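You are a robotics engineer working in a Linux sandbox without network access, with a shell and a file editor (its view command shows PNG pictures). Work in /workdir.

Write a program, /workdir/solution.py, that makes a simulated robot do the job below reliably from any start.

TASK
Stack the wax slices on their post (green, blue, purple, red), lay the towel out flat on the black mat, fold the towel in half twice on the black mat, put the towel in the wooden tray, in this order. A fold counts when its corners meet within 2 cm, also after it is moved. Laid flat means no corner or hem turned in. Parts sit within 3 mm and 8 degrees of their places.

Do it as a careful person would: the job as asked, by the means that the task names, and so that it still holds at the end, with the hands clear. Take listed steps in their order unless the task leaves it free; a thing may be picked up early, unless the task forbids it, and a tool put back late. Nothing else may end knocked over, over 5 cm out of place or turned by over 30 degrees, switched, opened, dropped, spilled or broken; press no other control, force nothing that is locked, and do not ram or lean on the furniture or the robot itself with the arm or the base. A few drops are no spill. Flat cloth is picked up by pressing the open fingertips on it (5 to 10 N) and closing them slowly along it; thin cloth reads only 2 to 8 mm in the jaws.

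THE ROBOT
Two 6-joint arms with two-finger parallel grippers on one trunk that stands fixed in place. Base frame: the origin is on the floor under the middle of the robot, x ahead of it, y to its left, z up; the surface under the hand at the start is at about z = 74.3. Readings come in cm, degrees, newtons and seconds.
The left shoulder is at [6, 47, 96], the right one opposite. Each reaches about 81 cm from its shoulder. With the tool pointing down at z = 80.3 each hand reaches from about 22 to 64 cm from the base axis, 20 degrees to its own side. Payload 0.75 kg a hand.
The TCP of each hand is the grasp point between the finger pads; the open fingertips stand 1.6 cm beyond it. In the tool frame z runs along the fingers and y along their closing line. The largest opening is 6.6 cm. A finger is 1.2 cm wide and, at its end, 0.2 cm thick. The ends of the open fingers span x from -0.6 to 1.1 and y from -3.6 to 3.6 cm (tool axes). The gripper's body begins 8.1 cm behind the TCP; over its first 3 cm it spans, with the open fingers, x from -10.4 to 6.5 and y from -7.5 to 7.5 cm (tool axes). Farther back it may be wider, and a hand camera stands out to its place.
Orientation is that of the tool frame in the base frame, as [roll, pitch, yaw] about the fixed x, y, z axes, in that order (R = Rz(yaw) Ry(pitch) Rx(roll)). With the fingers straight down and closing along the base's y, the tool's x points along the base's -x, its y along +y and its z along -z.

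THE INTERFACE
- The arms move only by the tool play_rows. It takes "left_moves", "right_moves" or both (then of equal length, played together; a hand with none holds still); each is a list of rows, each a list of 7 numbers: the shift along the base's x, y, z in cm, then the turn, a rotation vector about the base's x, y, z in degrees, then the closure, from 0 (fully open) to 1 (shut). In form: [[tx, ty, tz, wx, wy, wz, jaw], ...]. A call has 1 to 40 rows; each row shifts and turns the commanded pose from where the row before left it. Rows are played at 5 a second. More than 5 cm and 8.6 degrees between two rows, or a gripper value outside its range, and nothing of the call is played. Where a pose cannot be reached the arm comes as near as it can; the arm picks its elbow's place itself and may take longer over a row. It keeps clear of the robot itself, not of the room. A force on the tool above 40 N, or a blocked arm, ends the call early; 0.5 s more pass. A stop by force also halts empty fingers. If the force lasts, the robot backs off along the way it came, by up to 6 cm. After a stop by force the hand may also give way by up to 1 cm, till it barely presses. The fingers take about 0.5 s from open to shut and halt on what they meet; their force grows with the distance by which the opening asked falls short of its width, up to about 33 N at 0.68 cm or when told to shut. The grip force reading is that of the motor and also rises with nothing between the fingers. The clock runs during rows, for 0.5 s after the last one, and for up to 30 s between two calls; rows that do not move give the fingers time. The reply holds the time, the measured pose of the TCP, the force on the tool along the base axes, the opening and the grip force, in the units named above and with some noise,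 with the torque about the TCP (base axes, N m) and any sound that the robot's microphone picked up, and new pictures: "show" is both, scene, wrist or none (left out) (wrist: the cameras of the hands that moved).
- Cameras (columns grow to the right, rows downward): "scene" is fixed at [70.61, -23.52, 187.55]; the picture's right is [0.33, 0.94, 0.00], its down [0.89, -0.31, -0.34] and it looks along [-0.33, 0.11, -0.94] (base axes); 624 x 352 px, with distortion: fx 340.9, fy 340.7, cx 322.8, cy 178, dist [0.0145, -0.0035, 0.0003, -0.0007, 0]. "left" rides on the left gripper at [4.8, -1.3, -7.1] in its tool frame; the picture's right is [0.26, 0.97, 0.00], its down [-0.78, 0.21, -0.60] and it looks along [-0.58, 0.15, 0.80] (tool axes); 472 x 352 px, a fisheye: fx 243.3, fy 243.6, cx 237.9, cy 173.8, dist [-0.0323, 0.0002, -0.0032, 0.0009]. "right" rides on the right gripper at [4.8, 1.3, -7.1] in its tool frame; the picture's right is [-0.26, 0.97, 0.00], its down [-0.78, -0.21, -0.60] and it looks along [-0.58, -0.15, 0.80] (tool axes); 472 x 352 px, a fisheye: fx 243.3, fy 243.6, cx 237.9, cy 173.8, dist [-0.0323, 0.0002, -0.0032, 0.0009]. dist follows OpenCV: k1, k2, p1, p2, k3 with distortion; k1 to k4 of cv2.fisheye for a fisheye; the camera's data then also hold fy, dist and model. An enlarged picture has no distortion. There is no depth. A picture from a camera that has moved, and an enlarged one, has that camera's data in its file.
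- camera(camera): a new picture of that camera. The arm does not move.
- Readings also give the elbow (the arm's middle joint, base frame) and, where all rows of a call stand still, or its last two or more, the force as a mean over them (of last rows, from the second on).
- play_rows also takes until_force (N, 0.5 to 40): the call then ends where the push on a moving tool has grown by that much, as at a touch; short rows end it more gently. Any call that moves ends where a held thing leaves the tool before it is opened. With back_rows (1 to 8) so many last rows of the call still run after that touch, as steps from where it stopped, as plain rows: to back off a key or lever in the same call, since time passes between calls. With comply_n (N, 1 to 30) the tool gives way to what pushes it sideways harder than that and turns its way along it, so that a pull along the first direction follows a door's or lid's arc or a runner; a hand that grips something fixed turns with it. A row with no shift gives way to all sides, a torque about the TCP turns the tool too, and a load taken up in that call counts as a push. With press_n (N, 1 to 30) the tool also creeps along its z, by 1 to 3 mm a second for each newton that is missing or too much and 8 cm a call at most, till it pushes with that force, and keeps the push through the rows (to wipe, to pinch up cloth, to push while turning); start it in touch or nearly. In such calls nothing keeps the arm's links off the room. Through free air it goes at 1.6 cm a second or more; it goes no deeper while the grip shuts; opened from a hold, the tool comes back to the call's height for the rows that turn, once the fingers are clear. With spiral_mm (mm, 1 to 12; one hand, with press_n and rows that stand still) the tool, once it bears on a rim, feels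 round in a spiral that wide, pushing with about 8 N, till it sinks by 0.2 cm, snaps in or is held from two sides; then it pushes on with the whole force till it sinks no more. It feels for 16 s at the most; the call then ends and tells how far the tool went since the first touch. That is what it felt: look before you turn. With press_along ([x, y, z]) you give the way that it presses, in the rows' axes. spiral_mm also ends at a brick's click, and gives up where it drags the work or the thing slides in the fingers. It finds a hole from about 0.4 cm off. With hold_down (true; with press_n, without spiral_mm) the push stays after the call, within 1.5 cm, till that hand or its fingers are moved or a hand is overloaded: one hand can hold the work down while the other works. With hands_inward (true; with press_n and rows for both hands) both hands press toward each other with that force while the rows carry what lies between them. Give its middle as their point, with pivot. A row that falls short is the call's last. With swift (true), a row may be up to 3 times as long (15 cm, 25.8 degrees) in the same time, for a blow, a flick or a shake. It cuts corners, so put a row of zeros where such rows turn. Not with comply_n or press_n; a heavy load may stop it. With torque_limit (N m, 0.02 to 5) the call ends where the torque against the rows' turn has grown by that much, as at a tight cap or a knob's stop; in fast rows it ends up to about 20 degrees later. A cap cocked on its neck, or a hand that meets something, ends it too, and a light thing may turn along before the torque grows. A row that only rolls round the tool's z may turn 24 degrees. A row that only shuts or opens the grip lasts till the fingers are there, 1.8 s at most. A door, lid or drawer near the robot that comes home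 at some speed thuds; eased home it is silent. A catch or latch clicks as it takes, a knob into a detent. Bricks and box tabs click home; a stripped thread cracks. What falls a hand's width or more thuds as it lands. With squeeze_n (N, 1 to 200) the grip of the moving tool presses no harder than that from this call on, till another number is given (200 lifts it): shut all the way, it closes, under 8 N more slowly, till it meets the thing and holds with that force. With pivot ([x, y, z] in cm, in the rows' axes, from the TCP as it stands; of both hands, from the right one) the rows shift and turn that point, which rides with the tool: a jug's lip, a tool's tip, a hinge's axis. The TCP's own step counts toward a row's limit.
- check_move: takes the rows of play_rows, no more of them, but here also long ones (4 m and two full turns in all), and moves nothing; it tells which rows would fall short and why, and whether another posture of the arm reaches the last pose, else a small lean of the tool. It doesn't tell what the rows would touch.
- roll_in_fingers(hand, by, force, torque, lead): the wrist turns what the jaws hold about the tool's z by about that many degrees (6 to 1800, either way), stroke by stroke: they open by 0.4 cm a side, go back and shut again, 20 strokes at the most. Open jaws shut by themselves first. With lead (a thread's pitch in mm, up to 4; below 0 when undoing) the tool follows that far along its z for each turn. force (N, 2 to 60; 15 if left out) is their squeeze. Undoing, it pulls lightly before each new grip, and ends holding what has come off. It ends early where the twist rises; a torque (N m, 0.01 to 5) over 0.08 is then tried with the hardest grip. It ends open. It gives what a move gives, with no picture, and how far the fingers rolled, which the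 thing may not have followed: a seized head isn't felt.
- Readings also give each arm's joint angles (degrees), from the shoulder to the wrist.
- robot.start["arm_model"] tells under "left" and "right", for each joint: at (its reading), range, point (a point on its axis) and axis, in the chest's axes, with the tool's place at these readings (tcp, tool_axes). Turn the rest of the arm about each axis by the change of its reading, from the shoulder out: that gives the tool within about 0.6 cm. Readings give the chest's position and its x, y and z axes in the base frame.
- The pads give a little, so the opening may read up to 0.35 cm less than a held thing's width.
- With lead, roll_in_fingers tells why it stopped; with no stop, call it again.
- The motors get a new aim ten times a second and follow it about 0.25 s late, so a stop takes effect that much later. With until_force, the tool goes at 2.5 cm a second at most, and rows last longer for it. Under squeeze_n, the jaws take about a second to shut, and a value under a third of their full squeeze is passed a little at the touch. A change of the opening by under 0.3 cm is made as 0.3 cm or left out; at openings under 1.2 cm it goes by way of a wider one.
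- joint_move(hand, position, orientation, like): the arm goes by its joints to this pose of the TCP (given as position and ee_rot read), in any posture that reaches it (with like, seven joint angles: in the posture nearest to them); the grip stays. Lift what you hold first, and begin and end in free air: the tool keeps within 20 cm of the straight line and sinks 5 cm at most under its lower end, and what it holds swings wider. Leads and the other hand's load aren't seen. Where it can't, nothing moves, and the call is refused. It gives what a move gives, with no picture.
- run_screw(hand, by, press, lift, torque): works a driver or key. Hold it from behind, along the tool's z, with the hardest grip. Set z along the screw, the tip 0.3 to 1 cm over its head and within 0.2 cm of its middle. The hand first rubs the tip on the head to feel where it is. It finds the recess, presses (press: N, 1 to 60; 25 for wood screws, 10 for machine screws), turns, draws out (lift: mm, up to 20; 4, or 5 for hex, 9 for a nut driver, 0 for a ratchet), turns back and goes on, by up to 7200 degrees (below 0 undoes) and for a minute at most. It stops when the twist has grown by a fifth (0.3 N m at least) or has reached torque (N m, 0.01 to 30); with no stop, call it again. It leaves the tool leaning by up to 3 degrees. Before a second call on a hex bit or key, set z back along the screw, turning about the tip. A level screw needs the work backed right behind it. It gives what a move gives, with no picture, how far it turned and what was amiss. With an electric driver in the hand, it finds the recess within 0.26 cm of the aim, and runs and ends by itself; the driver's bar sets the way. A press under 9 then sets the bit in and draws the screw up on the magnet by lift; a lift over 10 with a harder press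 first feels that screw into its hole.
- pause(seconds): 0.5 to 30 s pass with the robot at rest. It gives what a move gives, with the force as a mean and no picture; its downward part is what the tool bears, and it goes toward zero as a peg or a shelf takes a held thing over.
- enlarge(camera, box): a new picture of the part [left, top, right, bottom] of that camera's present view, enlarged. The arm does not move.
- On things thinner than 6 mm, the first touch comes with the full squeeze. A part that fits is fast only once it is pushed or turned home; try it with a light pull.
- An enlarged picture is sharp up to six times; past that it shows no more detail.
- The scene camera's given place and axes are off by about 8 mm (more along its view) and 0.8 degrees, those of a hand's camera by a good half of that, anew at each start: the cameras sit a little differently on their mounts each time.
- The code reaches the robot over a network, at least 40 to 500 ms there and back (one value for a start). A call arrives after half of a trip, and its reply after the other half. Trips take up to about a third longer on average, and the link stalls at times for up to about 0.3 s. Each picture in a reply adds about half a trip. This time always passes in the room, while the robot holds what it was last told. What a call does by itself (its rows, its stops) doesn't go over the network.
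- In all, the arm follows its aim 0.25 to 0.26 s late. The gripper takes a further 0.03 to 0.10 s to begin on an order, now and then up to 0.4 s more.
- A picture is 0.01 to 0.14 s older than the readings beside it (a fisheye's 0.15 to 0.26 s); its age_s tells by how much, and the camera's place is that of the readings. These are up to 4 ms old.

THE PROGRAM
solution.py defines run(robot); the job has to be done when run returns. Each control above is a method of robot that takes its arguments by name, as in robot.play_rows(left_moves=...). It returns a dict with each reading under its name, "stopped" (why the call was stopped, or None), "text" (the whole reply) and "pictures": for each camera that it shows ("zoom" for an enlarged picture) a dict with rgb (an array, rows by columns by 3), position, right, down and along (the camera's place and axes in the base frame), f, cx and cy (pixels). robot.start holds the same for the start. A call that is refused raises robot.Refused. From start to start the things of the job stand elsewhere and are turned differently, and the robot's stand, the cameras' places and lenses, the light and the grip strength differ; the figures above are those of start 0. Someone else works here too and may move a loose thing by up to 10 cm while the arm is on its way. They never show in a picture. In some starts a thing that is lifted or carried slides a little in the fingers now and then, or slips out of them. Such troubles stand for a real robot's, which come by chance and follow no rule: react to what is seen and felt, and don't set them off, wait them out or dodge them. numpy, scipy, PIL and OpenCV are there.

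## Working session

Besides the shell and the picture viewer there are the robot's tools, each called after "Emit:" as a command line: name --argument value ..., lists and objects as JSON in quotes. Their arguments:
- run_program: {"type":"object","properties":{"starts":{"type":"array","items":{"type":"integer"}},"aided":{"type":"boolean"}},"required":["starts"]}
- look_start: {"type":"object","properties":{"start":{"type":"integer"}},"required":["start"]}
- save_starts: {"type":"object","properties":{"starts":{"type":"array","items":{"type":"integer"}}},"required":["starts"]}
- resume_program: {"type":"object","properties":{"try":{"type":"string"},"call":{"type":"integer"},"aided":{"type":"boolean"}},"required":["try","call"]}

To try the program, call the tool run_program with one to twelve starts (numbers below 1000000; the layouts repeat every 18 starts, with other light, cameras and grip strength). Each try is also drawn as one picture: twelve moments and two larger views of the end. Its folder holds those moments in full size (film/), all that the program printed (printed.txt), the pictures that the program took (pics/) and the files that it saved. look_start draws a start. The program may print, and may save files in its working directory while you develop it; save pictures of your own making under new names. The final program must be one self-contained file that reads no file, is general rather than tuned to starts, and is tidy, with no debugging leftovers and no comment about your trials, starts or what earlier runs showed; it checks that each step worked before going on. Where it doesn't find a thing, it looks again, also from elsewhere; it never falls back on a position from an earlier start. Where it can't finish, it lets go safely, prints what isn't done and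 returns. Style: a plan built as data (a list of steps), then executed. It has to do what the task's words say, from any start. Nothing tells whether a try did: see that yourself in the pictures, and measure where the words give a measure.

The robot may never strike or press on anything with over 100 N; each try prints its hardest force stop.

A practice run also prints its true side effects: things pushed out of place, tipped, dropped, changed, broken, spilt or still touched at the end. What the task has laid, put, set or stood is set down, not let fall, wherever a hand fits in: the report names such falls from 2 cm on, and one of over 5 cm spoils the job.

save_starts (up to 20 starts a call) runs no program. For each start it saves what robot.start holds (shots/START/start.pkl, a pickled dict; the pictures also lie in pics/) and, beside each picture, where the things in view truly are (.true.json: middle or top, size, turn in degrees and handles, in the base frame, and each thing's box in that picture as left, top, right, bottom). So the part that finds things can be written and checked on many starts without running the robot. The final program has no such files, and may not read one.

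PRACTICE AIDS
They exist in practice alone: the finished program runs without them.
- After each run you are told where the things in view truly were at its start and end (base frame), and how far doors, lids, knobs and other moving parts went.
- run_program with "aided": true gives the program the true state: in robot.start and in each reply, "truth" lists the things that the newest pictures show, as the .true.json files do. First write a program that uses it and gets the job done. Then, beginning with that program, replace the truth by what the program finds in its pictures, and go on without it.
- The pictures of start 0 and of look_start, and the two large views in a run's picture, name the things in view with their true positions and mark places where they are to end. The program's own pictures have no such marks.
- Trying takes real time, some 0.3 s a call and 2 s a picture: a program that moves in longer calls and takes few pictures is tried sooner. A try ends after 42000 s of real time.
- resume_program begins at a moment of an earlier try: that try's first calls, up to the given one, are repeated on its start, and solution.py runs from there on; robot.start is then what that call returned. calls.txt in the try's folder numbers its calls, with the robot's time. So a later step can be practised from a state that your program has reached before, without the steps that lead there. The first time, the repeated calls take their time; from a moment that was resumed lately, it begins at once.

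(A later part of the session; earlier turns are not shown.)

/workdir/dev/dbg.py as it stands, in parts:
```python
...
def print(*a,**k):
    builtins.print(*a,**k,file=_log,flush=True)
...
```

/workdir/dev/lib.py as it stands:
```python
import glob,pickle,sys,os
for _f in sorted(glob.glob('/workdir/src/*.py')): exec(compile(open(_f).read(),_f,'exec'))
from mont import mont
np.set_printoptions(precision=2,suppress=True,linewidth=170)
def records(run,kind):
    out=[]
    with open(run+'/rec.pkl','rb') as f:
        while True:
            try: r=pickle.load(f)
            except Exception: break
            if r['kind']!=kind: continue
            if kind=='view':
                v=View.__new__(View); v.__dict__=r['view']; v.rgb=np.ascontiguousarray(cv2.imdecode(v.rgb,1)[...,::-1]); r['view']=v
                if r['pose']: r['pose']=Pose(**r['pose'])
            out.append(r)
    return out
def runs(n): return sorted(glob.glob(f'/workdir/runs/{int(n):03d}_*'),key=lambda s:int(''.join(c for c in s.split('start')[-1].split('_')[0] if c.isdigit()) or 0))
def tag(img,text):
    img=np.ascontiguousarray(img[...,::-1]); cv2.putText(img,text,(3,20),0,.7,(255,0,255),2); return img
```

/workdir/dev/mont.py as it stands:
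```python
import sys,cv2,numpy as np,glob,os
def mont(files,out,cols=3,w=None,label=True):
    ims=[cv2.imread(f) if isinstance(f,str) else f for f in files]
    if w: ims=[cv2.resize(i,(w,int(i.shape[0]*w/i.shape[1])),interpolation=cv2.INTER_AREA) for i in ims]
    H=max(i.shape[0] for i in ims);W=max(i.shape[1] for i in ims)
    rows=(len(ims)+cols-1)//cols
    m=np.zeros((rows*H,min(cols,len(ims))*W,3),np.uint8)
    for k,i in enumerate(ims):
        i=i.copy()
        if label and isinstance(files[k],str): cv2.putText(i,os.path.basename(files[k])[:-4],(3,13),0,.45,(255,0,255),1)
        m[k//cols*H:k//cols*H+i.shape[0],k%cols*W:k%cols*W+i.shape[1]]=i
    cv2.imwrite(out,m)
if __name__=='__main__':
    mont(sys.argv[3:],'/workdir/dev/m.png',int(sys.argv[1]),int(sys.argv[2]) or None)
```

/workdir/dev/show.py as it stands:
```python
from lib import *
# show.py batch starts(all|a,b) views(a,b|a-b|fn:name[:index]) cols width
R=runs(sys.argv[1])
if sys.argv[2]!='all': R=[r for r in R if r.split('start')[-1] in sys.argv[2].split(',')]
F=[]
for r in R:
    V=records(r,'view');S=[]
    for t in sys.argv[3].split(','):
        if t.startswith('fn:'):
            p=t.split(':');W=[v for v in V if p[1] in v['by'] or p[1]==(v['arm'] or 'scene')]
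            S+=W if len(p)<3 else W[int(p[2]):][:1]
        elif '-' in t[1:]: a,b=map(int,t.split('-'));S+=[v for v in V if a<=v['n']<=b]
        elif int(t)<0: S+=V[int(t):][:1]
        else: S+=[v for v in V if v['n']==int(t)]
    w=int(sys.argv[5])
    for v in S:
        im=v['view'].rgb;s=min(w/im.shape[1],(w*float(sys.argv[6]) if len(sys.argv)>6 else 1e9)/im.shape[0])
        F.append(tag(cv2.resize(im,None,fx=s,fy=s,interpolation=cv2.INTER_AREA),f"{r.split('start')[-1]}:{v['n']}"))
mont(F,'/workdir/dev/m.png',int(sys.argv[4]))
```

Emit:
run_program --starts '[0,1,2,3,4,5,6,7,8,11,13,16]' --aided true

```text
start 0: the program ran to its end; ended at 229 s after 101 calls; force stops 0; side effects: none; picture: runs/009_start0/film.png
truly, at the start (base frame, cm): stepped ring post middle [26.9, 22.3, 78.7], turned 158.0 degrees; wax ring slice middle [36.7, 22.1, 74.6], turned -35.0 degrees; wax ring slice middle [36.1, 31.9, 74.6], turned -65.0 degrees; wax ring slice middle [40.1, 39.3, 74.6], turned 171.0 degrees; wax ring slice middle [28.0, 38.2, 74.6], turned -97.0 degrees; towel middle [58.0, 34.2, 76.0], its own corners [[52.7, 45.3, 78.3], [48.8, 29.0, 79.6], [64.9, 23.2, 78.2], [69.0, 41.7, 74.7]], 38% lying open; black mat top [48.5, -5.0, 74.3], turned -90.0 degrees; wooden tray top [48.5, -46.0, 74.5], turned -98.0 degrees; washing tub middle [58.2, 34.2, 76.5], turned -101.0 degrees
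truly, at the end (base frame, cm): stepped ring post middle [26.9, 22.3, 78.7], turned 158.0 degrees; wax ring slice middle [36.7, 22.1, 74.6], turned -35.0 degrees; wax ring slice middle [36.1, 31.9, 74.6], turned -65.0 degrees; wax ring slice middle [40.1, 39.3, 74.6], turned 171.0 degrees; wax ring slice middle [28.0, 38.2, 74.6], turned -97.0 degrees; towel middle [42.0, -2.3, 74.6], its own corners [[57.0, 15.2, 75.6], [29.4, 16.4, 74.6], [28.4, -19.4, 74.6], [55.9, -19.9, 75.4]], 100% lying open; black mat top [48.5, -5.0, 74.3], turned -90.0 degrees; wooden tray top [48.5, -46.0, 74.5], turned -98.0 degrees; washing tub middle [58.0, 34.1, 76.5], turned -101.0 degrees; wooden tray middle [48.5, -46.0, 75.2], turned -98.0 degrees
the towel does not lie flat

start 1: the program ran to its end; ended at 238 s after 110 calls; force stops 0; side effects: none; picture: runs/009_start1/film.png
truly, at the start (base frame, cm): stepped ring post middle [40.6, 28.2, 78.7], turned 93.0 degrees; wax ring slice middle [38.7, 52.4, 74.6], turned 159.0 degrees; wax ring slice middle [34.0, 38.8, 74.6], turned -140.0 degrees; wax ring slice middle [35.9, 46.5, 74.6], turned 55.0 degrees; wax ring slice middle [42.6, 42.0, 74.6], turned 164.0 degrees; towel middle [65.2, 38.6, 76.0], its own corners [[54.7, 45.0, 78.3], [60.4, 29.2, 79.6], [77.0, 33.1, 78.2], [70.4, 50.8, 74.7]], 38% lying open; black mat top [53.5, 0.0, 74.3], turned -90.0 degrees; wooden tray top [47.7, -40.9, 74.5], turned -100.0 degrees
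truly, at the end (base frame, cm): stepped ring post middle [40.6, 28.2, 78.7], turned 93.0 degrees; wax ring slice middle [38.7, 52.4, 74.6], turned 159.0 degrees; wax ring slice middle [34.0, 38.8, 74.6], turned -140.0 degrees; wax ring slice middle [35.9, 46.5, 74.6], turned 55.0 degrees; wax ring slice middle [42.6, 42.0, 74.6], turned 164.0 degrees; towel middle [43.3, -28.6, 75.6], its own corners [[39.8, -7.7, 74.6], [35.6, -15.6, 75.2], [56.5, -38.5, 76.0], [42.7, -36.7, 75.3]], 52% lying open; black mat top [53.5, 0.0, 74.3], turned -90.0 degrees; wooden tray top [47.7, -40.9, 74.5], turned -100.0 degrees; wooden tray middle [47.7, -40.9, 75.2], turned -100.0 degrees; red tape gun middle [49.9, 83.5, 76.9], turned 10.0 degrees

start 2: the program ran to its end; ended at 229 s after 98 calls; force stops 0; side effects: none; picture: runs/009_start2/film.png
truly, at the start (base frame, cm): stepped ring post middle [38.9, 26.3, 78.7], turned 0.0 degrees; wax ring slice middle [45.3, 42.4, 74.6], turned 171.0 degrees; wax ring slice middle [39.1, 48.8, 74.6], turned 129.0 degrees; wax ring slice middle [30.4, 25.7, 74.6], turned -126.0 degrees; wax ring slice middle [39.8, 34.8, 74.6], turned 164.0 degrees; towel middle [62.5, 30.8, 76.0], its own corners [[55.5, 40.9, 78.3], [54.2, 24.2, 79.6], [70.9, 20.9, 78.2], [72.3, 39.8, 74.7]], 38% lying open; black mat top [53.5, -5.0, 74.3], turned -90.0 degrees; wooden tray top [50.4, -45.8, 74.5], turned -95.0 degrees
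truly, at the end (base frame, cm): stepped ring post middle [38.9, 26.3, 78.7], turned 0.0 degrees; wax ring slice middle [45.3, 42.4, 74.6], turned 171.0 degrees; wax ring slice middle [39.1, 48.8, 74.6], turned 129.0 degrees; wax ring slice middle [30.4, 25.7, 74.6], turned -126.0 degrees; wax ring slice middle [39.8, 34.8, 74.6], turned 164.0 degrees; towel middle [50.0, -43.3, 76.4], its own corners [[45.9, -35.5, 74.8], [55.0, -40.0, 75.6], [60.9, -39.0, 76.8], [43.9, -38.1, 76.3]], 27% lying open; black mat top [53.5, -5.0, 74.3], turned -90.0 degrees; wooden tray top [50.4, -45.8, 74.5], turned -95.0 degrees; wooden tray middle [50.4, -45.8, 75.2], turned -95.0 degrees; red tape gun middle [49.9, 78.5, 76.9], turned 10.0 degrees

start 3: the program ran to its end; ended at 150 s after 81 calls; force stops 0; side effects: none; picture: runs/009_start3/film.png
truly, at the start (base frame, cm): stepped ring post middle [32.0, 20.3, 78.7], turned -123.0 degrees; wax ring slice middle [38.8, 35.0, 74.6], turned -143.0 degrees; wax ring slice middle [27.4, 40.8, 74.6], turned -116.0 degrees; wax ring slice middle [30.6, 34.8, 74.6], turned -62.0 degrees; wax ring slice middle [34.6, 29.0, 74.6], turned 113.0 degrees; towel middle [55.2, 28.1, 76.0], its own corners [[49.0, 38.8, 78.3], [46.4, 22.2, 79.6], [62.8, 17.6, 78.2], [65.6, 36.4, 74.7]], 38% lying open; black mat top [48.5, -10.0, 74.3], turned -90.0 degrees; wooden tray top [40.7, -48.4, 74.5], turned -76.0 degrees; washing tub middle [55.4, 28.1, 76.5], turned -97.0 degrees
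truly, at the end (base frame, cm): stepped ring post middle [32.0, 20.3, 78.7], turned -123.0 degrees; wax ring slice middle [38.8, 35.0, 74.6], turned -143.0 degrees; wax ring slice middle [27.4, 40.8, 74.6], turned -116.0 degrees; wax ring slice middle [30.6, 34.8, 74.6], turned -62.0 degrees; wax ring slice middle [34.6, 29.0, 74.6], turned 113.0 degrees; towel middle [49.7, -7.6, 75.8], its own corners [[52.3, 14.5, 74.3], [58.6, -4.5, 74.6], [56.5, -23.8, 74.6], [40.1, -15.1, 74.8]], 35% lying open; black mat top [48.5, -10.0, 74.3], turned -90.0 degrees; wooden tray top [40.7, -48.4, 74.5], turned -76.0 degrees; wooden tray middle [40.7, -48.4, 75.2], turned -76.0 degrees; red tape gun middle [44.9, 73.5, 76.9], turned 10.0 degrees
the towel does not lie flat

start 4: the program ran to its end; ended at 205 s after 98 calls; force stops 0; side effects: none; picture: runs/009_start4/film.png
truly, at the start (base frame, cm): stepped ring post middle [40.0, 40.4, 78.7], turned -20.0 degrees; wax ring slice middle [43.8, 26.2, 74.6], turned 172.0 degrees; wax ring slice middle [38.8, 30.9, 74.6], turned 81.0 degrees; wax ring slice middle [45.0, 51.4, 74.6], turned 156.0 degrees; wax ring slice middle [36.3, 51.6, 74.6], turned -17.0 degrees; towel middle [61.9, 37.8, 76.0], its own corners [[57.5, 49.3, 78.3], [52.3, 33.4, 79.6], [67.8, 26.2, 78.2], [73.5, 44.3, 74.7]], 38% lying open; black mat top [53.5, 0.0, 74.3], turned -90.0 degrees; wooden tray top [46.9, -40.7, 74.5], turned -82.0 degrees; washing tub middle [62.1, 37.8, 76.5], turned -106.0 degrees
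truly, at the end (base frame, cm): stepped ring post middle [40.0, 40.4, 78.7], turned -20.0 degrees; wax ring slice middle [43.8, 26.2, 74.6], turned 172.0 degrees; wax ring slice middle [38.8, 30.9, 74.6], turned 81.0 degrees; wax ring slice middle [45.0, 51.4, 74.6], turned 156.0 degrees; wax ring slice middle [36.3, 51.6, 74.6], turned -17.0 degrees; towel middle [48.7, -41.5, 76.6], its own corners [[49.9, -33.2, 74.8], [47.9, -42.7, 74.8], [50.7, -30.2, 75.3], [34.6, -38.8, 75.2]], 29% lying open; black mat top [53.5, 0.0, 74.3], turned -90.0 degrees; wooden tray top [46.9, -40.7, 74.5], turned -82.0 degrees; wooden tray middle [46.9, -40.7, 75.2], turned -82.0 degrees; red tape gun middle [49.9, 83.5, 76.9], turned 10.0 degrees

start 5: the program ran to its end; ended at 234 s after 98 calls; force stops 0; side effects: none; picture: runs/009_start5/film.png
truly, at the start (base frame, cm): stepped ring post middle [41.0, 26.3, 78.7], turned -98.0 degrees; wax ring slice middle [41.2, 39.4, 74.6], turned 124.0 degrees; wax ring slice middle [35.3, 46.8, 74.6], turned -45.0 degrees; wax ring slice middle [32.5, 24.1, 74.6], turned -74.0 degrees; wax ring slice middle [34.5, 34.7, 74.6], turned -5.0 degrees; towel middle [61.3, 33.6, 76.0], its own corners [[52.9, 42.6, 78.3], [54.1, 25.9, 79.6], [71.1, 25.1, 78.2], [69.7, 44.0, 74.7]], 38% lying open; black mat top [53.5, -5.0, 74.3], turned -90.0 degrees; wooden tray top [45.5, -45.1, 74.5], turned -105.0 degrees; washing tub middle [61.5, 33.7, 76.5], turned -84.0 degrees
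truly, at the end (base frame, cm): stepped ring post middle [41.0, 26.3, 78.7], turned -98.0 degrees; wax ring slice middle [41.2, 39.4, 74.6], turned 124.0 degrees; wax ring slice middle [35.3, 46.8, 74.6], turned -45.0 degrees; wax ring slice middle [32.5, 24.1, 74.6], turned -74.0 degrees; wax ring slice middle [34.5, 34.7, 74.6], turned -5.0 degrees; towel middle [48.6, -2.3, 74.6], its own corners [[35.1, 16.9, 74.6], [62.7, 14.5, 75.9], [62.0, -20.4, 75.0], [34.5, -19.3, 74.7]], 100% lying open; black mat top [53.5, -5.0, 74.3], turned -90.0 degrees; wooden tray top [45.5, -45.1, 74.5], turned -105.0 degrees; washing tub middle [61.5, 33.7, 76.5], turned -84.0 degrees; wooden tray middle [45.5, -45.1, 75.2], turned -105.0 degrees
the towel does not lie flat

start 6: the program ran to its end; ended at 167 s after 81 calls; force stops 0; side effects: none; picture: runs/009_start6/film.png
truly, at the start (base frame, cm): stepped ring post middle [34.8, 27.1, 78.7], turned -86.0 degrees; wax ring slice middle [38.7, 43.4, 74.6], turned 118.0 degrees; wax ring slice middle [30.4, 45.9, 74.6], turned -50.0 degrees; wax ring slice middle [38.3, 37.3, 74.6], turned 42.0 degrees; wax ring slice middle [26.5, 22.1, 74.6], turned 29.0 degrees; towel middle [54.8, 32.9, 76.0], its own corners [[47.0, 42.4, 78.3], [47.1, 25.6, 79.6], [64.0, 23.7, 78.2], [63.8, 42.7, 74.7]], 38% lying open; black mat top [48.5, -5.0, 74.3], turned -90.0 degrees; wooden tray top [46.3, -43.2, 74.5], turned -86.0 degrees; washing tub middle [55.0, 32.9, 76.5], turned -88.0 degrees
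truly, at the end (base frame, cm): stepped ring post middle [34.8, 27.1, 78.7], turned -86.0 degrees; wax ring slice middle [38.7, 43.4, 74.6], turned 118.0 degrees; wax ring slice middle [30.4, 45.9, 74.6], turned -50.0 degrees; wax ring slice middle [38.3, 37.3, 74.6], turned 42.0 degrees; wax ring slice middle [26.5, 22.1, 74.6], turned 29.0 degrees; towel middle [45.8, -0.6, 75.2], its own corners [[52.6, 20.6, 74.3], [35.1, 7.9, 74.8], [55.0, -20.5, 75.1], [33.2, -7.2, 75.7]], 50% lying open; black mat top [48.5, -5.0, 74.3], turned -90.0 degrees; wooden tray top [46.3, -43.2, 74.5], turned -86.0 degrees; wooden tray middle [46.3, -43.2, 75.2], turned -86.0 degrees; red tape gun middle [44.9, 78.5, 76.9], turned 10.0 degrees
the towel does not lie flat

start 7: the program ran to its end; ended at 151 s after 81 calls; force stops 0; side effects: none; picture: runs/009_start7/film.png
truly, at the start (base frame, cm): stepped ring post middle [28.7, 19.0, 78.7], turned -78.0 degrees; wax ring slice middle [34.4, 41.5, 74.6], turned 149.0 degrees; wax ring slice middle [37.3, 30.6, 74.6], turned -170.0 degrees; wax ring slice middle [31.5, 33.7, 74.6], turned -9.0 degrees; wax ring slice middle [39.8, 22.0, 74.6], turned -68.0 degrees; towel middle [56.2, 27.8, 76.0], its own corners [[50.4, 38.6, 78.3], [47.3, 22.1, 79.6], [63.6, 17.0, 78.2], [66.9, 35.7, 74.7]], 38% lying open; black mat top [48.5, -10.0, 74.3], turned -90.0 degrees; wooden tray top [53.3, -49.6, 74.5], turned -71.0 degrees; washing tub middle [56.4, 27.8, 76.5], turned -99.0 degrees; red tape gun middle [44.9, 73.5, 76.9], turned 10.0 degrees
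truly, at the end (base frame, cm): stepped ring post middle [28.7, 19.0, 78.7], turned -78.0 degrees; wax ring slice middle [34.4, 41.5, 74.6], turned 149.0 degrees; wax ring slice middle [37.3, 30.6, 74.6], turned -170.0 degrees; wax ring slice middle [31.5, 33.7, 74.6], turned -9.0 degrees; wax ring slice middle [39.8, 22.0, 74.6], turned -68.0 degrees; towel middle [45.9, -6.0, 75.4], its own corners [[52.7, 15.9, 74.3], [36.7, 3.7, 78.3], [55.9, -25.6, 75.2], [31.7, -13.3, 74.6]], 53% lying open; black mat top [48.5, -10.0, 74.3], turned -90.0 degrees; wooden tray top [53.3, -49.6, 74.5], turned -71.0 degrees; red tape gun middle [44.9, 73.5, 76.9], turned 10.0 degrees; wooden tray middle [53.3, -49.6, 75.2], turned -71.0 degrees
the towel does not lie flat

start 8: the program ran to its end; ended at 248 s after 119 calls; force stops 0; side effects: none; picture: runs/009_start8/film.png
truly, at the start (base frame, cm): stepped ring post middle [34.1, 28.8, 78.7], turned -85.0 degrees; wax ring slice middle [28.9, 42.5, 74.6], turned 179.0 degrees; wax ring slice middle [38.4, 51.4, 74.6], turned 84.0 degrees; wax ring slice middle [34.7, 40.7, 74.6], turned -142.0 degrees; wax ring slice middle [30.6, 50.2, 74.6], turned 107.0 degrees; towel middle [54.2, 36.4, 76.0], its own corners [[45.7, 45.3, 78.3], [47.1, 28.6, 79.6], [64.2, 28.0, 78.2], [62.4, 46.9, 74.7]], 38% lying open; black mat top [48.5, 0.0, 74.3], turned -90.0 degrees; wooden tray top [43.8, -38.3, 74.5], turned -90.0 degrees; washing tub middle [54.4, 36.4, 76.5], turned -83.0 degrees
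truly, at the end (base frame, cm): stepped ring post middle [34.1, 28.8, 78.7], turned -85.0 degrees; wax ring slice middle [28.9, 42.5, 74.6], turned 179.0 degrees; wax ring slice middle [38.4, 51.4, 74.6], turned 84.0 degrees; wax ring slice middle [34.7, 40.7, 74.6], turned -142.0 degrees; wax ring slice middle [30.6, 50.2, 74.6], turned 107.0 degrees; towel middle [38.4, -25.9, 75.6], its own corners [[27.3, -14.0, 75.6], [31.9, -6.5, 74.6], [30.0, -42.1, 76.7], [54.6, -34.4, 74.8]], 60% lying open; black mat top [48.5, 0.0, 74.3], turned -90.0 degrees; wooden tray top [43.8, -38.3, 74.5], turned -90.0 degrees; wooden tray middle [43.8, -38.3, 75.2], turned -90.0 degrees; red tape gun middle [44.9, 83.5, 76.9], turned 10.0 degrees; washing tub middle [54.4, 36.6, 76.5], turned -83.0 degrees

start 11: the program ran to its end; ended at 185 s after 93 calls; force stops 0; side effects: none; picture: runs/009_start11/film.png
truly, at the start (base frame, cm): stepped ring post middle [45.0, 28.4, 78.7], turned -83.0 degrees; wax ring slice middle [49.3, 47.6, 74.6], turned 131.0 degrees; wax ring slice middle [41.1, 38.4, 74.6], turned 164.0 degrees; wax ring slice middle [38.9, 48.8, 74.6], turned 139.0 degrees; wax ring slice middle [46.8, 40.9, 74.6], turned -125.0 degrees; towel middle [67.8, 37.3, 76.0], its own corners [[59.1, 45.9, 78.3], [60.8, 29.3, 79.6], [77.9, 29.1, 78.2], [75.7, 47.9, 74.7]], 38% lying open; black mat top [58.5, 0.0, 74.3], turned -90.0 degrees; wooden tray top [56.5, -41.0, 74.5], turned -77.0 degrees
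truly, at the end (base frame, cm): stepped ring post middle [45.0, 28.4, 78.7], turned -83.0 degrees; wax ring slice middle [49.3, 47.6, 74.6], turned 131.0 degrees; wax ring slice middle [41.1, 38.4, 74.6], turned 164.0 degrees; wax ring slice middle [38.9, 48.8, 74.6], turned 139.0 degrees; wax ring slice middle [46.8, 40.9, 74.6], turned -125.0 degrees; towel middle [51.0, -32.2, 76.1], its own corners [[39.7, -19.4, 74.8], [38.1, -19.5, 74.6], [62.2, -35.6, 74.8], [63.9, -34.3, 77.2]], 38% lying open; black mat top [58.5, 0.0, 74.3], turned -90.0 degrees; wooden tray top [56.5, -41.0, 74.5], turned -77.0 degrees; wooden tray middle [56.5, -41.0, 75.2], turned -77.0 degrees; red tape gun middle [54.9, 83.5, 76.9], turned 10.0 degrees

start 13: the program ran to its end; ended at 205 s after 99 calls; force stops 0; side effects: none; picture: runs/009_start13/film.png
truly, at the start (base frame, cm): stepped ring post middle [32.4, 34.6, 78.7], turned -72.0 degrees; wax ring slice middle [27.8, 25.7, 74.6], turned 138.0 degrees; wax ring slice middle [40.7, 46.0, 74.6], turned 146.0 degrees; wax ring slice middle [41.9, 52.5, 74.6], turned -12.0 degrees; wax ring slice middle [26.1, 51.6, 74.6], turned -177.0 degrees; towel middle [60.7, 38.4, 76.0], its own corners [[57.9, 50.4, 78.3], [50.5, 35.3, 79.6], [64.9, 26.1, 78.2], [73.0, 43.2, 74.7]], 38% lying open; black mat top [48.5, 0.0, 74.3], turned -90.0 degrees; wooden tray top [42.2, -40.5, 74.5], turned -115.0 degrees; washing tub middle [60.8, 38.3, 76.5], turned -114.0 degrees
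truly, at the end (base frame, cm): stepped ring post middle [32.4, 34.6, 78.7], turned -72.0 degrees; wax ring slice middle [27.8, 25.7, 74.6], turned 138.0 degrees; wax ring slice middle [40.7, 46.0, 74.6], turned 146.0 degrees; wax ring slice middle [41.9, 52.5, 74.6], turned -12.0 degrees; wax ring slice middle [26.1, 51.6, 74.6], turned -177.0 degrees; towel middle [44.1, -39.1, 76.4], its own corners [[48.3, -29.0, 77.7], [49.2, -26.5, 74.6], [53.6, -43.4, 77.9], [33.7, -30.9, 74.8]], 34% lying open; black mat top [48.5, 0.0, 74.3], turned -90.0 degrees; wooden tray top [42.2, -40.5, 74.5], turned -115.0 degrees; wooden tray middle [42.2, -40.5, 75.2], turned -115.0 degrees; red tape gun middle [44.9, 83.5, 76.9], turned 10.0 degrees

start 16: the program ran to its end; ended at 202 s after 96 calls; force stops 0; side effects: none; picture: runs/009_start16/film.png
truly, at the start (base frame, cm): stepped ring post middle [35.2, 14.2, 78.7], turned -106.0 degrees; wax ring slice middle [30.7, 31.7, 74.6], turned 166.0 degrees; wax ring slice middle [37.5, 30.2, 74.6], turned -95.0 degrees; wax ring slice middle [36.8, 23.6, 74.6], turned 153.0 degrees; wax ring slice middle [29.4, 23.0, 74.6], turned -16.0 degrees; towel middle [62.5, 21.3, 76.0], its own corners [[54.7, 30.8, 78.3], [54.8, 14.1, 79.6], [71.7, 12.2, 78.2], [71.5, 31.1, 74.7]], 38% lying open; black mat top [48.5, -15.0, 74.3], turned -90.0 degrees; wooden tray top [41.0, -54.2, 74.5], turned -84.0 degrees; washing tub middle [62.7, 21.3, 76.5], turned -88.0 degrees
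truly, at the end (base frame, cm): stepped ring post middle [29.5, 13.0, 78.7], turned -106.0 degrees; wax ring slice middle [30.7, 31.7, 74.6], turned 166.0 degrees; wax ring slice middle [37.5, 30.2, 74.6], turned -95.0 degrees; wax ring slice middle [36.8, 23.6, 74.6], turned 153.0 degrees; wax ring slice middle [29.4, 23.0, 74.6], turned -16.0 degrees; towel middle [40.9, -54.8, 75.8], its own corners [[45.6, -46.4, 74.8], [51.0, -47.6, 74.8], [49.4, -45.8, 75.0], [41.5, -46.3, 77.2]], 30% lying open; black mat top [48.5, -15.0, 74.3], turned -90.0 degrees; wooden tray top [41.1, -54.2, 74.5], turned -84.0 degrees; wooden tray middle [41.1, -54.2, 75.2], turned -84.0 degrees; red tape gun middle [44.9, 68.5, 76.9], turned 10.0 degrees; white carton back bottom flap middle [34.9, 94.6, 75.1], turned to 0.0 degrees (shut 90.0, open 0.0)
truly, parts that move: white carton right bottom flap turns from 90 (shut) to 0 (open) degrees: -0 at the start, -0 to -0 on the way, -0 at the end; white carton back bottom flap turns from 90 (shut) to 0 (open) degrees: 0 at the start, 0 to 0 on the way, 0 at the end; white carton right wall turns from 90 (shut) to 0 (open) degrees: 2 at the start, 2 to 2 on the way, 2 at the end
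```

```bash
cd /workdir; python3 dev/show.py 9 0,1,2,4,5,11 fn:look_at_mat 9 215 0.75
```

```text
(no output)
```

View /workdir/dev/m.png

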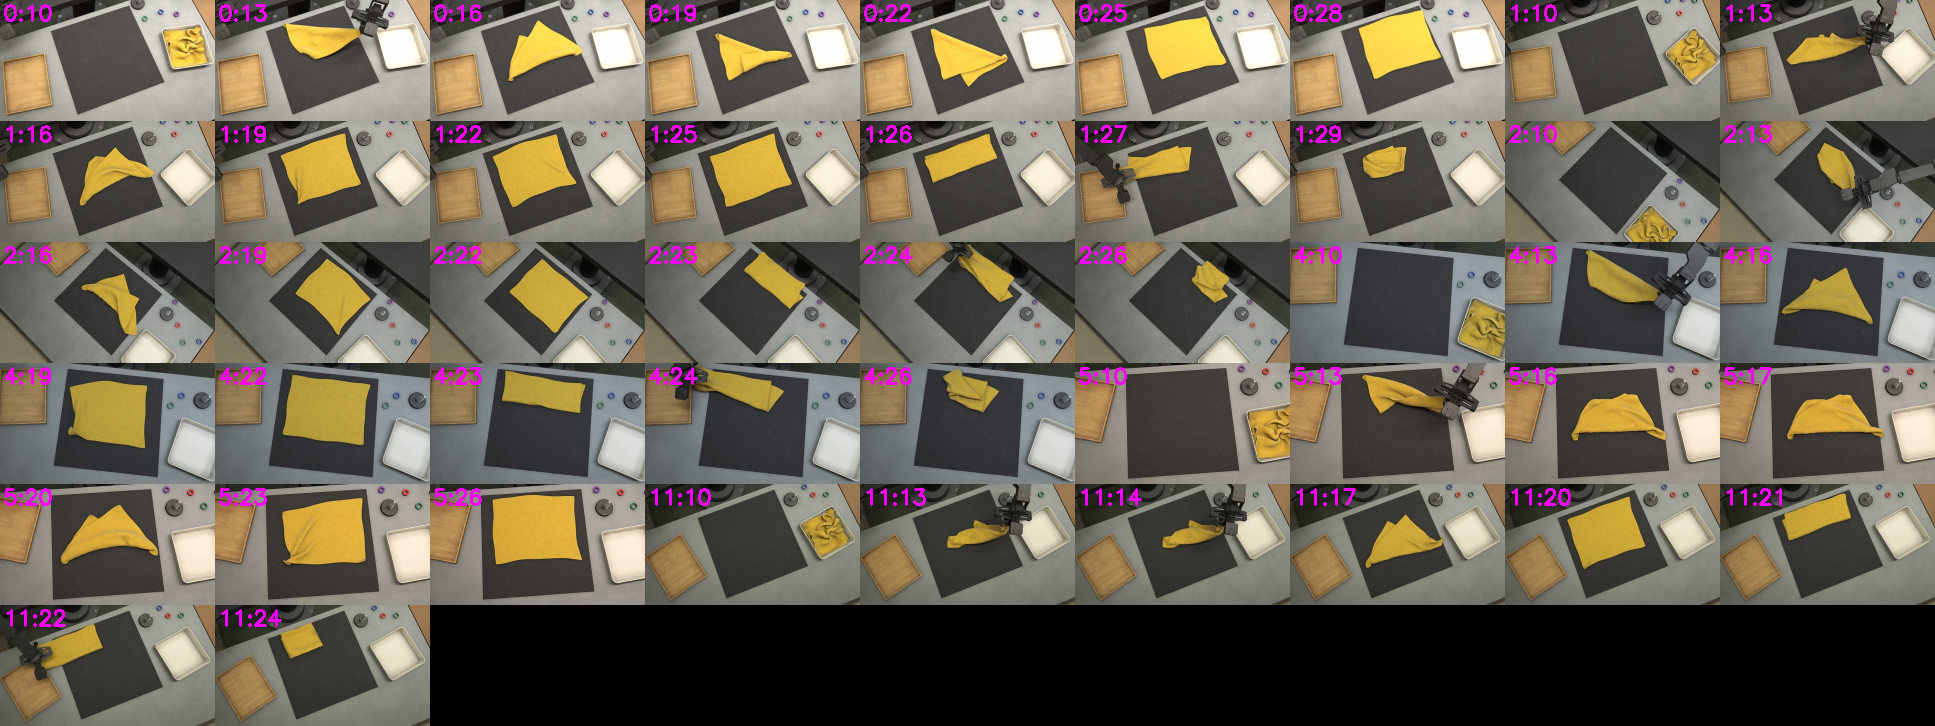

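```bash
cd /workdir && cat > dev/sum.py <<'EOF'
from lib import *
import re
for r in runs(sys.argv[1]):
    if len(sys.argv)>2 and r.split('start')[-1] not in sys.argv[2].split(','): continue
    L=open(r+'/log.txt').read().split('\n'); out=[]; pend={}
    for l in L:
        m=re.match(r'  #(\d+) t=\S+ rt=\d+ (\w) .* op (\S+) gf (\S+)',l)
        if m:
            if m[2] in pend: out.append(f"{pend.pop(m[2])}>{m[3]}")
            if 'press_n' in l: pend[m[2]]=f"#{m[1]}{m[2]}:{m[3]}/{float(m[4]):.0f}"
            if 'left the tool' in l and 'press_n' not in l and f'({dict(l="left",r="right")[m[2]]} hand' in l: out.append(f'LOST#{m[1]}{m[2]}')
            if 'out of reach' in l: out.append(f'REACH#{m[1]}')
        elif l.startswith('TAUT'): out.append(f'T{float(l.split()[1]):.0f}')
        elif l.startswith(('STEP','mat')): out.append('| '+l)
    print(r.split('start')[-1],*out)
EOF
python3 dev/sum.py 9; python3 dev/show.py 9 1,2,4,8,11,13,16 fn:look_at_mat:-4,fn:look_at_mat:-3,fn:look_at_mat:-2,fn:second_fold:-1,fn:look_at_mat:-1 5 390 0.56
```

```text
0 | mat [48.83 -4.47] [48.5, -5.0, 74.3] 5 5 3.1 0 #27l:0.29/33>0.26 #34r:0.67/33>0.42 T41 #46l:0.26/34>0.26 #46r:0.26/33>0.26 T34 #58l:0.26/33>0.26 #58r:0.26/33>0.26 T34 #70l:0.26/32>0.22 #70r:0.26/33>0.26 T31 #82l:0.35/33>0.35 #82r:0.29/33>0.29 T34 #94l:0.26/33>0.26 #94r:0.26/33>0.26 T34
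1 | mat [53.83 -0.66] [53.5, 0.0, 74.3] 8 7 3.1 0 #27l:0.4/27>0.4 #34r:0.26/27>0.24 T42 #46l:0.37/16>0.31 #46r:0.24/27>0.24 T33 #58l:0.24/27>0.24 #58r:0.35/27>0.35 T34 #70l:0.33/27>0.33 #70r:0.29/27>0.29 T35 | STEP first_fold #82l:0.29/27>0.26 #82r:0.29/27>0.26 | STEP second_fold #90r:0.44/28>0.35 | STEP put_in_tray #102r:0.31/27>0.29
2 | mat [53.83 -5.44] [53.5, -5.0, 74.3] 5 9 3.8 0 #27l:0.68/14>0.39 #34r:0.23/33>0.23 T42 #46l:0.29/14>0.29 #46r:0.26/33>0.26 T34 #58l:0.29/34>0.29 #58r:0.26/33>0.26 T35 | STEP first_fold #70l:0.23/33>0.23 #70r:0.26/33>0.23 | STEP second_fold #78r:0.39/33>0.39 | STEP put_in_tray #90r:0.44/33>0.44
3 | mat [ 48.53 -10.06] [48.5, -10.0, 74.3] 8 5 3.8 0 #27l:0.25/30>0.25 #34r:0.38/30>0.35 T41 REACH#44 REACH#44 REACH#45 REACH#45 #46l:0.0/24>0.0 #46r:0.0/24>0.0 REACH#52 REACH#52 REACH#53 REACH#53 #54l:0.0/23>0.0 #54r:0.0/23>0.0 REACH#60 REACH#60 REACH#61 REACH#61 #62l:0.0/23>0.0 #62r:0.0/23>0.0 REACH#68 REACH#68 REACH#69 REACH#69 #70l:0.0/23>0.0 #70r:0.0/23>0.0 REACH#76 REACH#76 REACH#77 REACH#77 #78l:0.0/23>0.0 #78r:0.0/24>0.0
4 | mat [54.13  0.23] [53.5, 0.0, 74.3] 5 7 3.1 1 #27l:0.31/12>0.28 #34r:0.5/33>0.43 T41 #46l:0.25/33>0.25 #46r:0.31/33>0.28 T34 #58l:0.28/33>0.28 #58r:0.25/33>0.25 T36 | STEP first_fold #70l:0.25/33>0.25 #70r:0.25/33>0.25 | STEP second_fold #78r:0.28/33>0.25 | STEP put_in_tray #90r:0.84/29>0.81
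5 | mat [54.19 -4.68] [53.5, -5.0, 74.3] 8 9 3.1 1 #27l:0.7/13>0.37 #34r:0.33/26>0.33 T41 #46l:0.22/27>0.22 #46r:0.0/22>0.0 #55l:0.22/27>0.22 #55r:0.52/27>0.48 T42 #67l:0.41/27>0.41 #67r:0.48/27>0.44 T32 #79l:0.26/27>0.26 #79r:0.26/27>0.26 T38 #91l:0.33/27>0.33 #91r:0.26/26>0.26 T35
6 | mat [48.43 -5.13] [48.5, -5.0, 74.3] 5 5 3.8 1 #27l:0.36/8>0.33 #34r:0.26/23>0.26 T42 REACH#44 REACH#44 REACH#45 REACH#45 #46l:0.0/18>0.0 #46r:0.0/18>0.0 REACH#52 REACH#52 REACH#53 REACH#53 #54l:0.0/17>0.0 #54r:0.0/18>0.0 REACH#60 REACH#60 REACH#61 REACH#61 #62l:0.0/18>0.0 #62r:0.0/18>0.0 REACH#68 REACH#68 REACH#69 REACH#69 #70l:0.0/18>0.0 #70r:0.0/18>0.0 REACH#76 REACH#76 REACH#77 REACH#77 #78l:0.0/19>0.0 #78r:0.0/17>0.0
7 | mat [48.29 -9.62] [48.5, -10.0, 74.3] 8 7 3.8 1 #27l:0.32/15>0.24 #34r:0.27/33>0.24 T42 REACH#44 REACH#44 REACH#45 REACH#45 #46l:0.0/26>0.0 #46r:0.0/26>0.0 REACH#52 REACH#52 REACH#53 REACH#53 #54l:0.0/26>0.0 #54r:0.0/26>0.0 REACH#60 REACH#60 REACH#61 REACH#61 #62l:0.0/26>0.0 #62r:0.0/25>0.0 REACH#68 REACH#68 REACH#69 REACH#69 #70l:0.0/26>0.0 #70r:0.0/22>0.0 REACH#76 REACH#76 REACH#77 REACH#77 #78l:0.0/25>0.0 #78r:0.0/26>0.0
8 | mat [48.68 -0.08] [48.5, 0.0, 74.3] 5 9 3.1 0 #27l:0.78/27>0.35 #34r:0.23/33>0.23 T42 #46l:0.31/33>0.27 #46r:0.0/25>0.0 #55l:0.7/18>0.7 #55r:0.27/33>0.27 T34 #67l:0.27/33>0.27 #67r:0.27/33>0.27 T35 #79l:0.31/15>0.27 #79r:0.23/33>0.23 T34 | STEP first_fold #91l:0.23/33>0.23 #91r:0.23/33>0.23 | STEP second_fold #99r:0.47/33>0.43 | STEP put_in_tray #111r:0.31/34>0.31
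11 | mat [59.    0.25] [58.5, 0.0, 74.3] 8 9 3.8 0 #27l:1.15/33>1.15 #35r:0.0/26>0.0 #41r:0.24/33>0.24 T41 #53l:0.29/32>0.27 #53r:0.41/33>0.38 T33 | STEP first_fold #65l:0.27/33>0.24 #65r:0.27/32>0.24 | STEP second_fold #73r:0.81/21>0.67 | STEP put_in_tray #85r:0.52/33>0.48
13 | mat [48.86  0.23] [48.5, 0.0, 74.3] 8 7 3.1 1 #27l:0.25/26>0.25 #34r:0.25/25>0.25 T42 #46l:0.35/26>0.33 #46r:0.25/26>0.25 T33 #58l:0.33/26>0.3 #58r:0.28/26>0.28 T35 | STEP first_fold #70l:0.28/27>0.25 #70r:0.3/26>0.28 | STEP second_fold #78r:0.3/26>0.28 | STEP put_in_tray #90r:1.27/26>1.27
16 | mat [ 48.56 -15.41] [48.5, -15.0, 74.3] 5 7 3.1 0 #27l:0.34/34>0.32 #34r:0.26/33>0.26 T42 #46l:0.34/10>0.34 #46r:0.29/33>0.29 T32 #58l:0.26/33>0.24 #58r:0.26/33>0.27 T34 | STEP first_fold #70l:0.22/33>0.2 #70r:0.24/33>0.24 | STEP second_fold #78r:0.24/33>0.24 | STEP put_in_tray #88r:0.77/22>0.7
```

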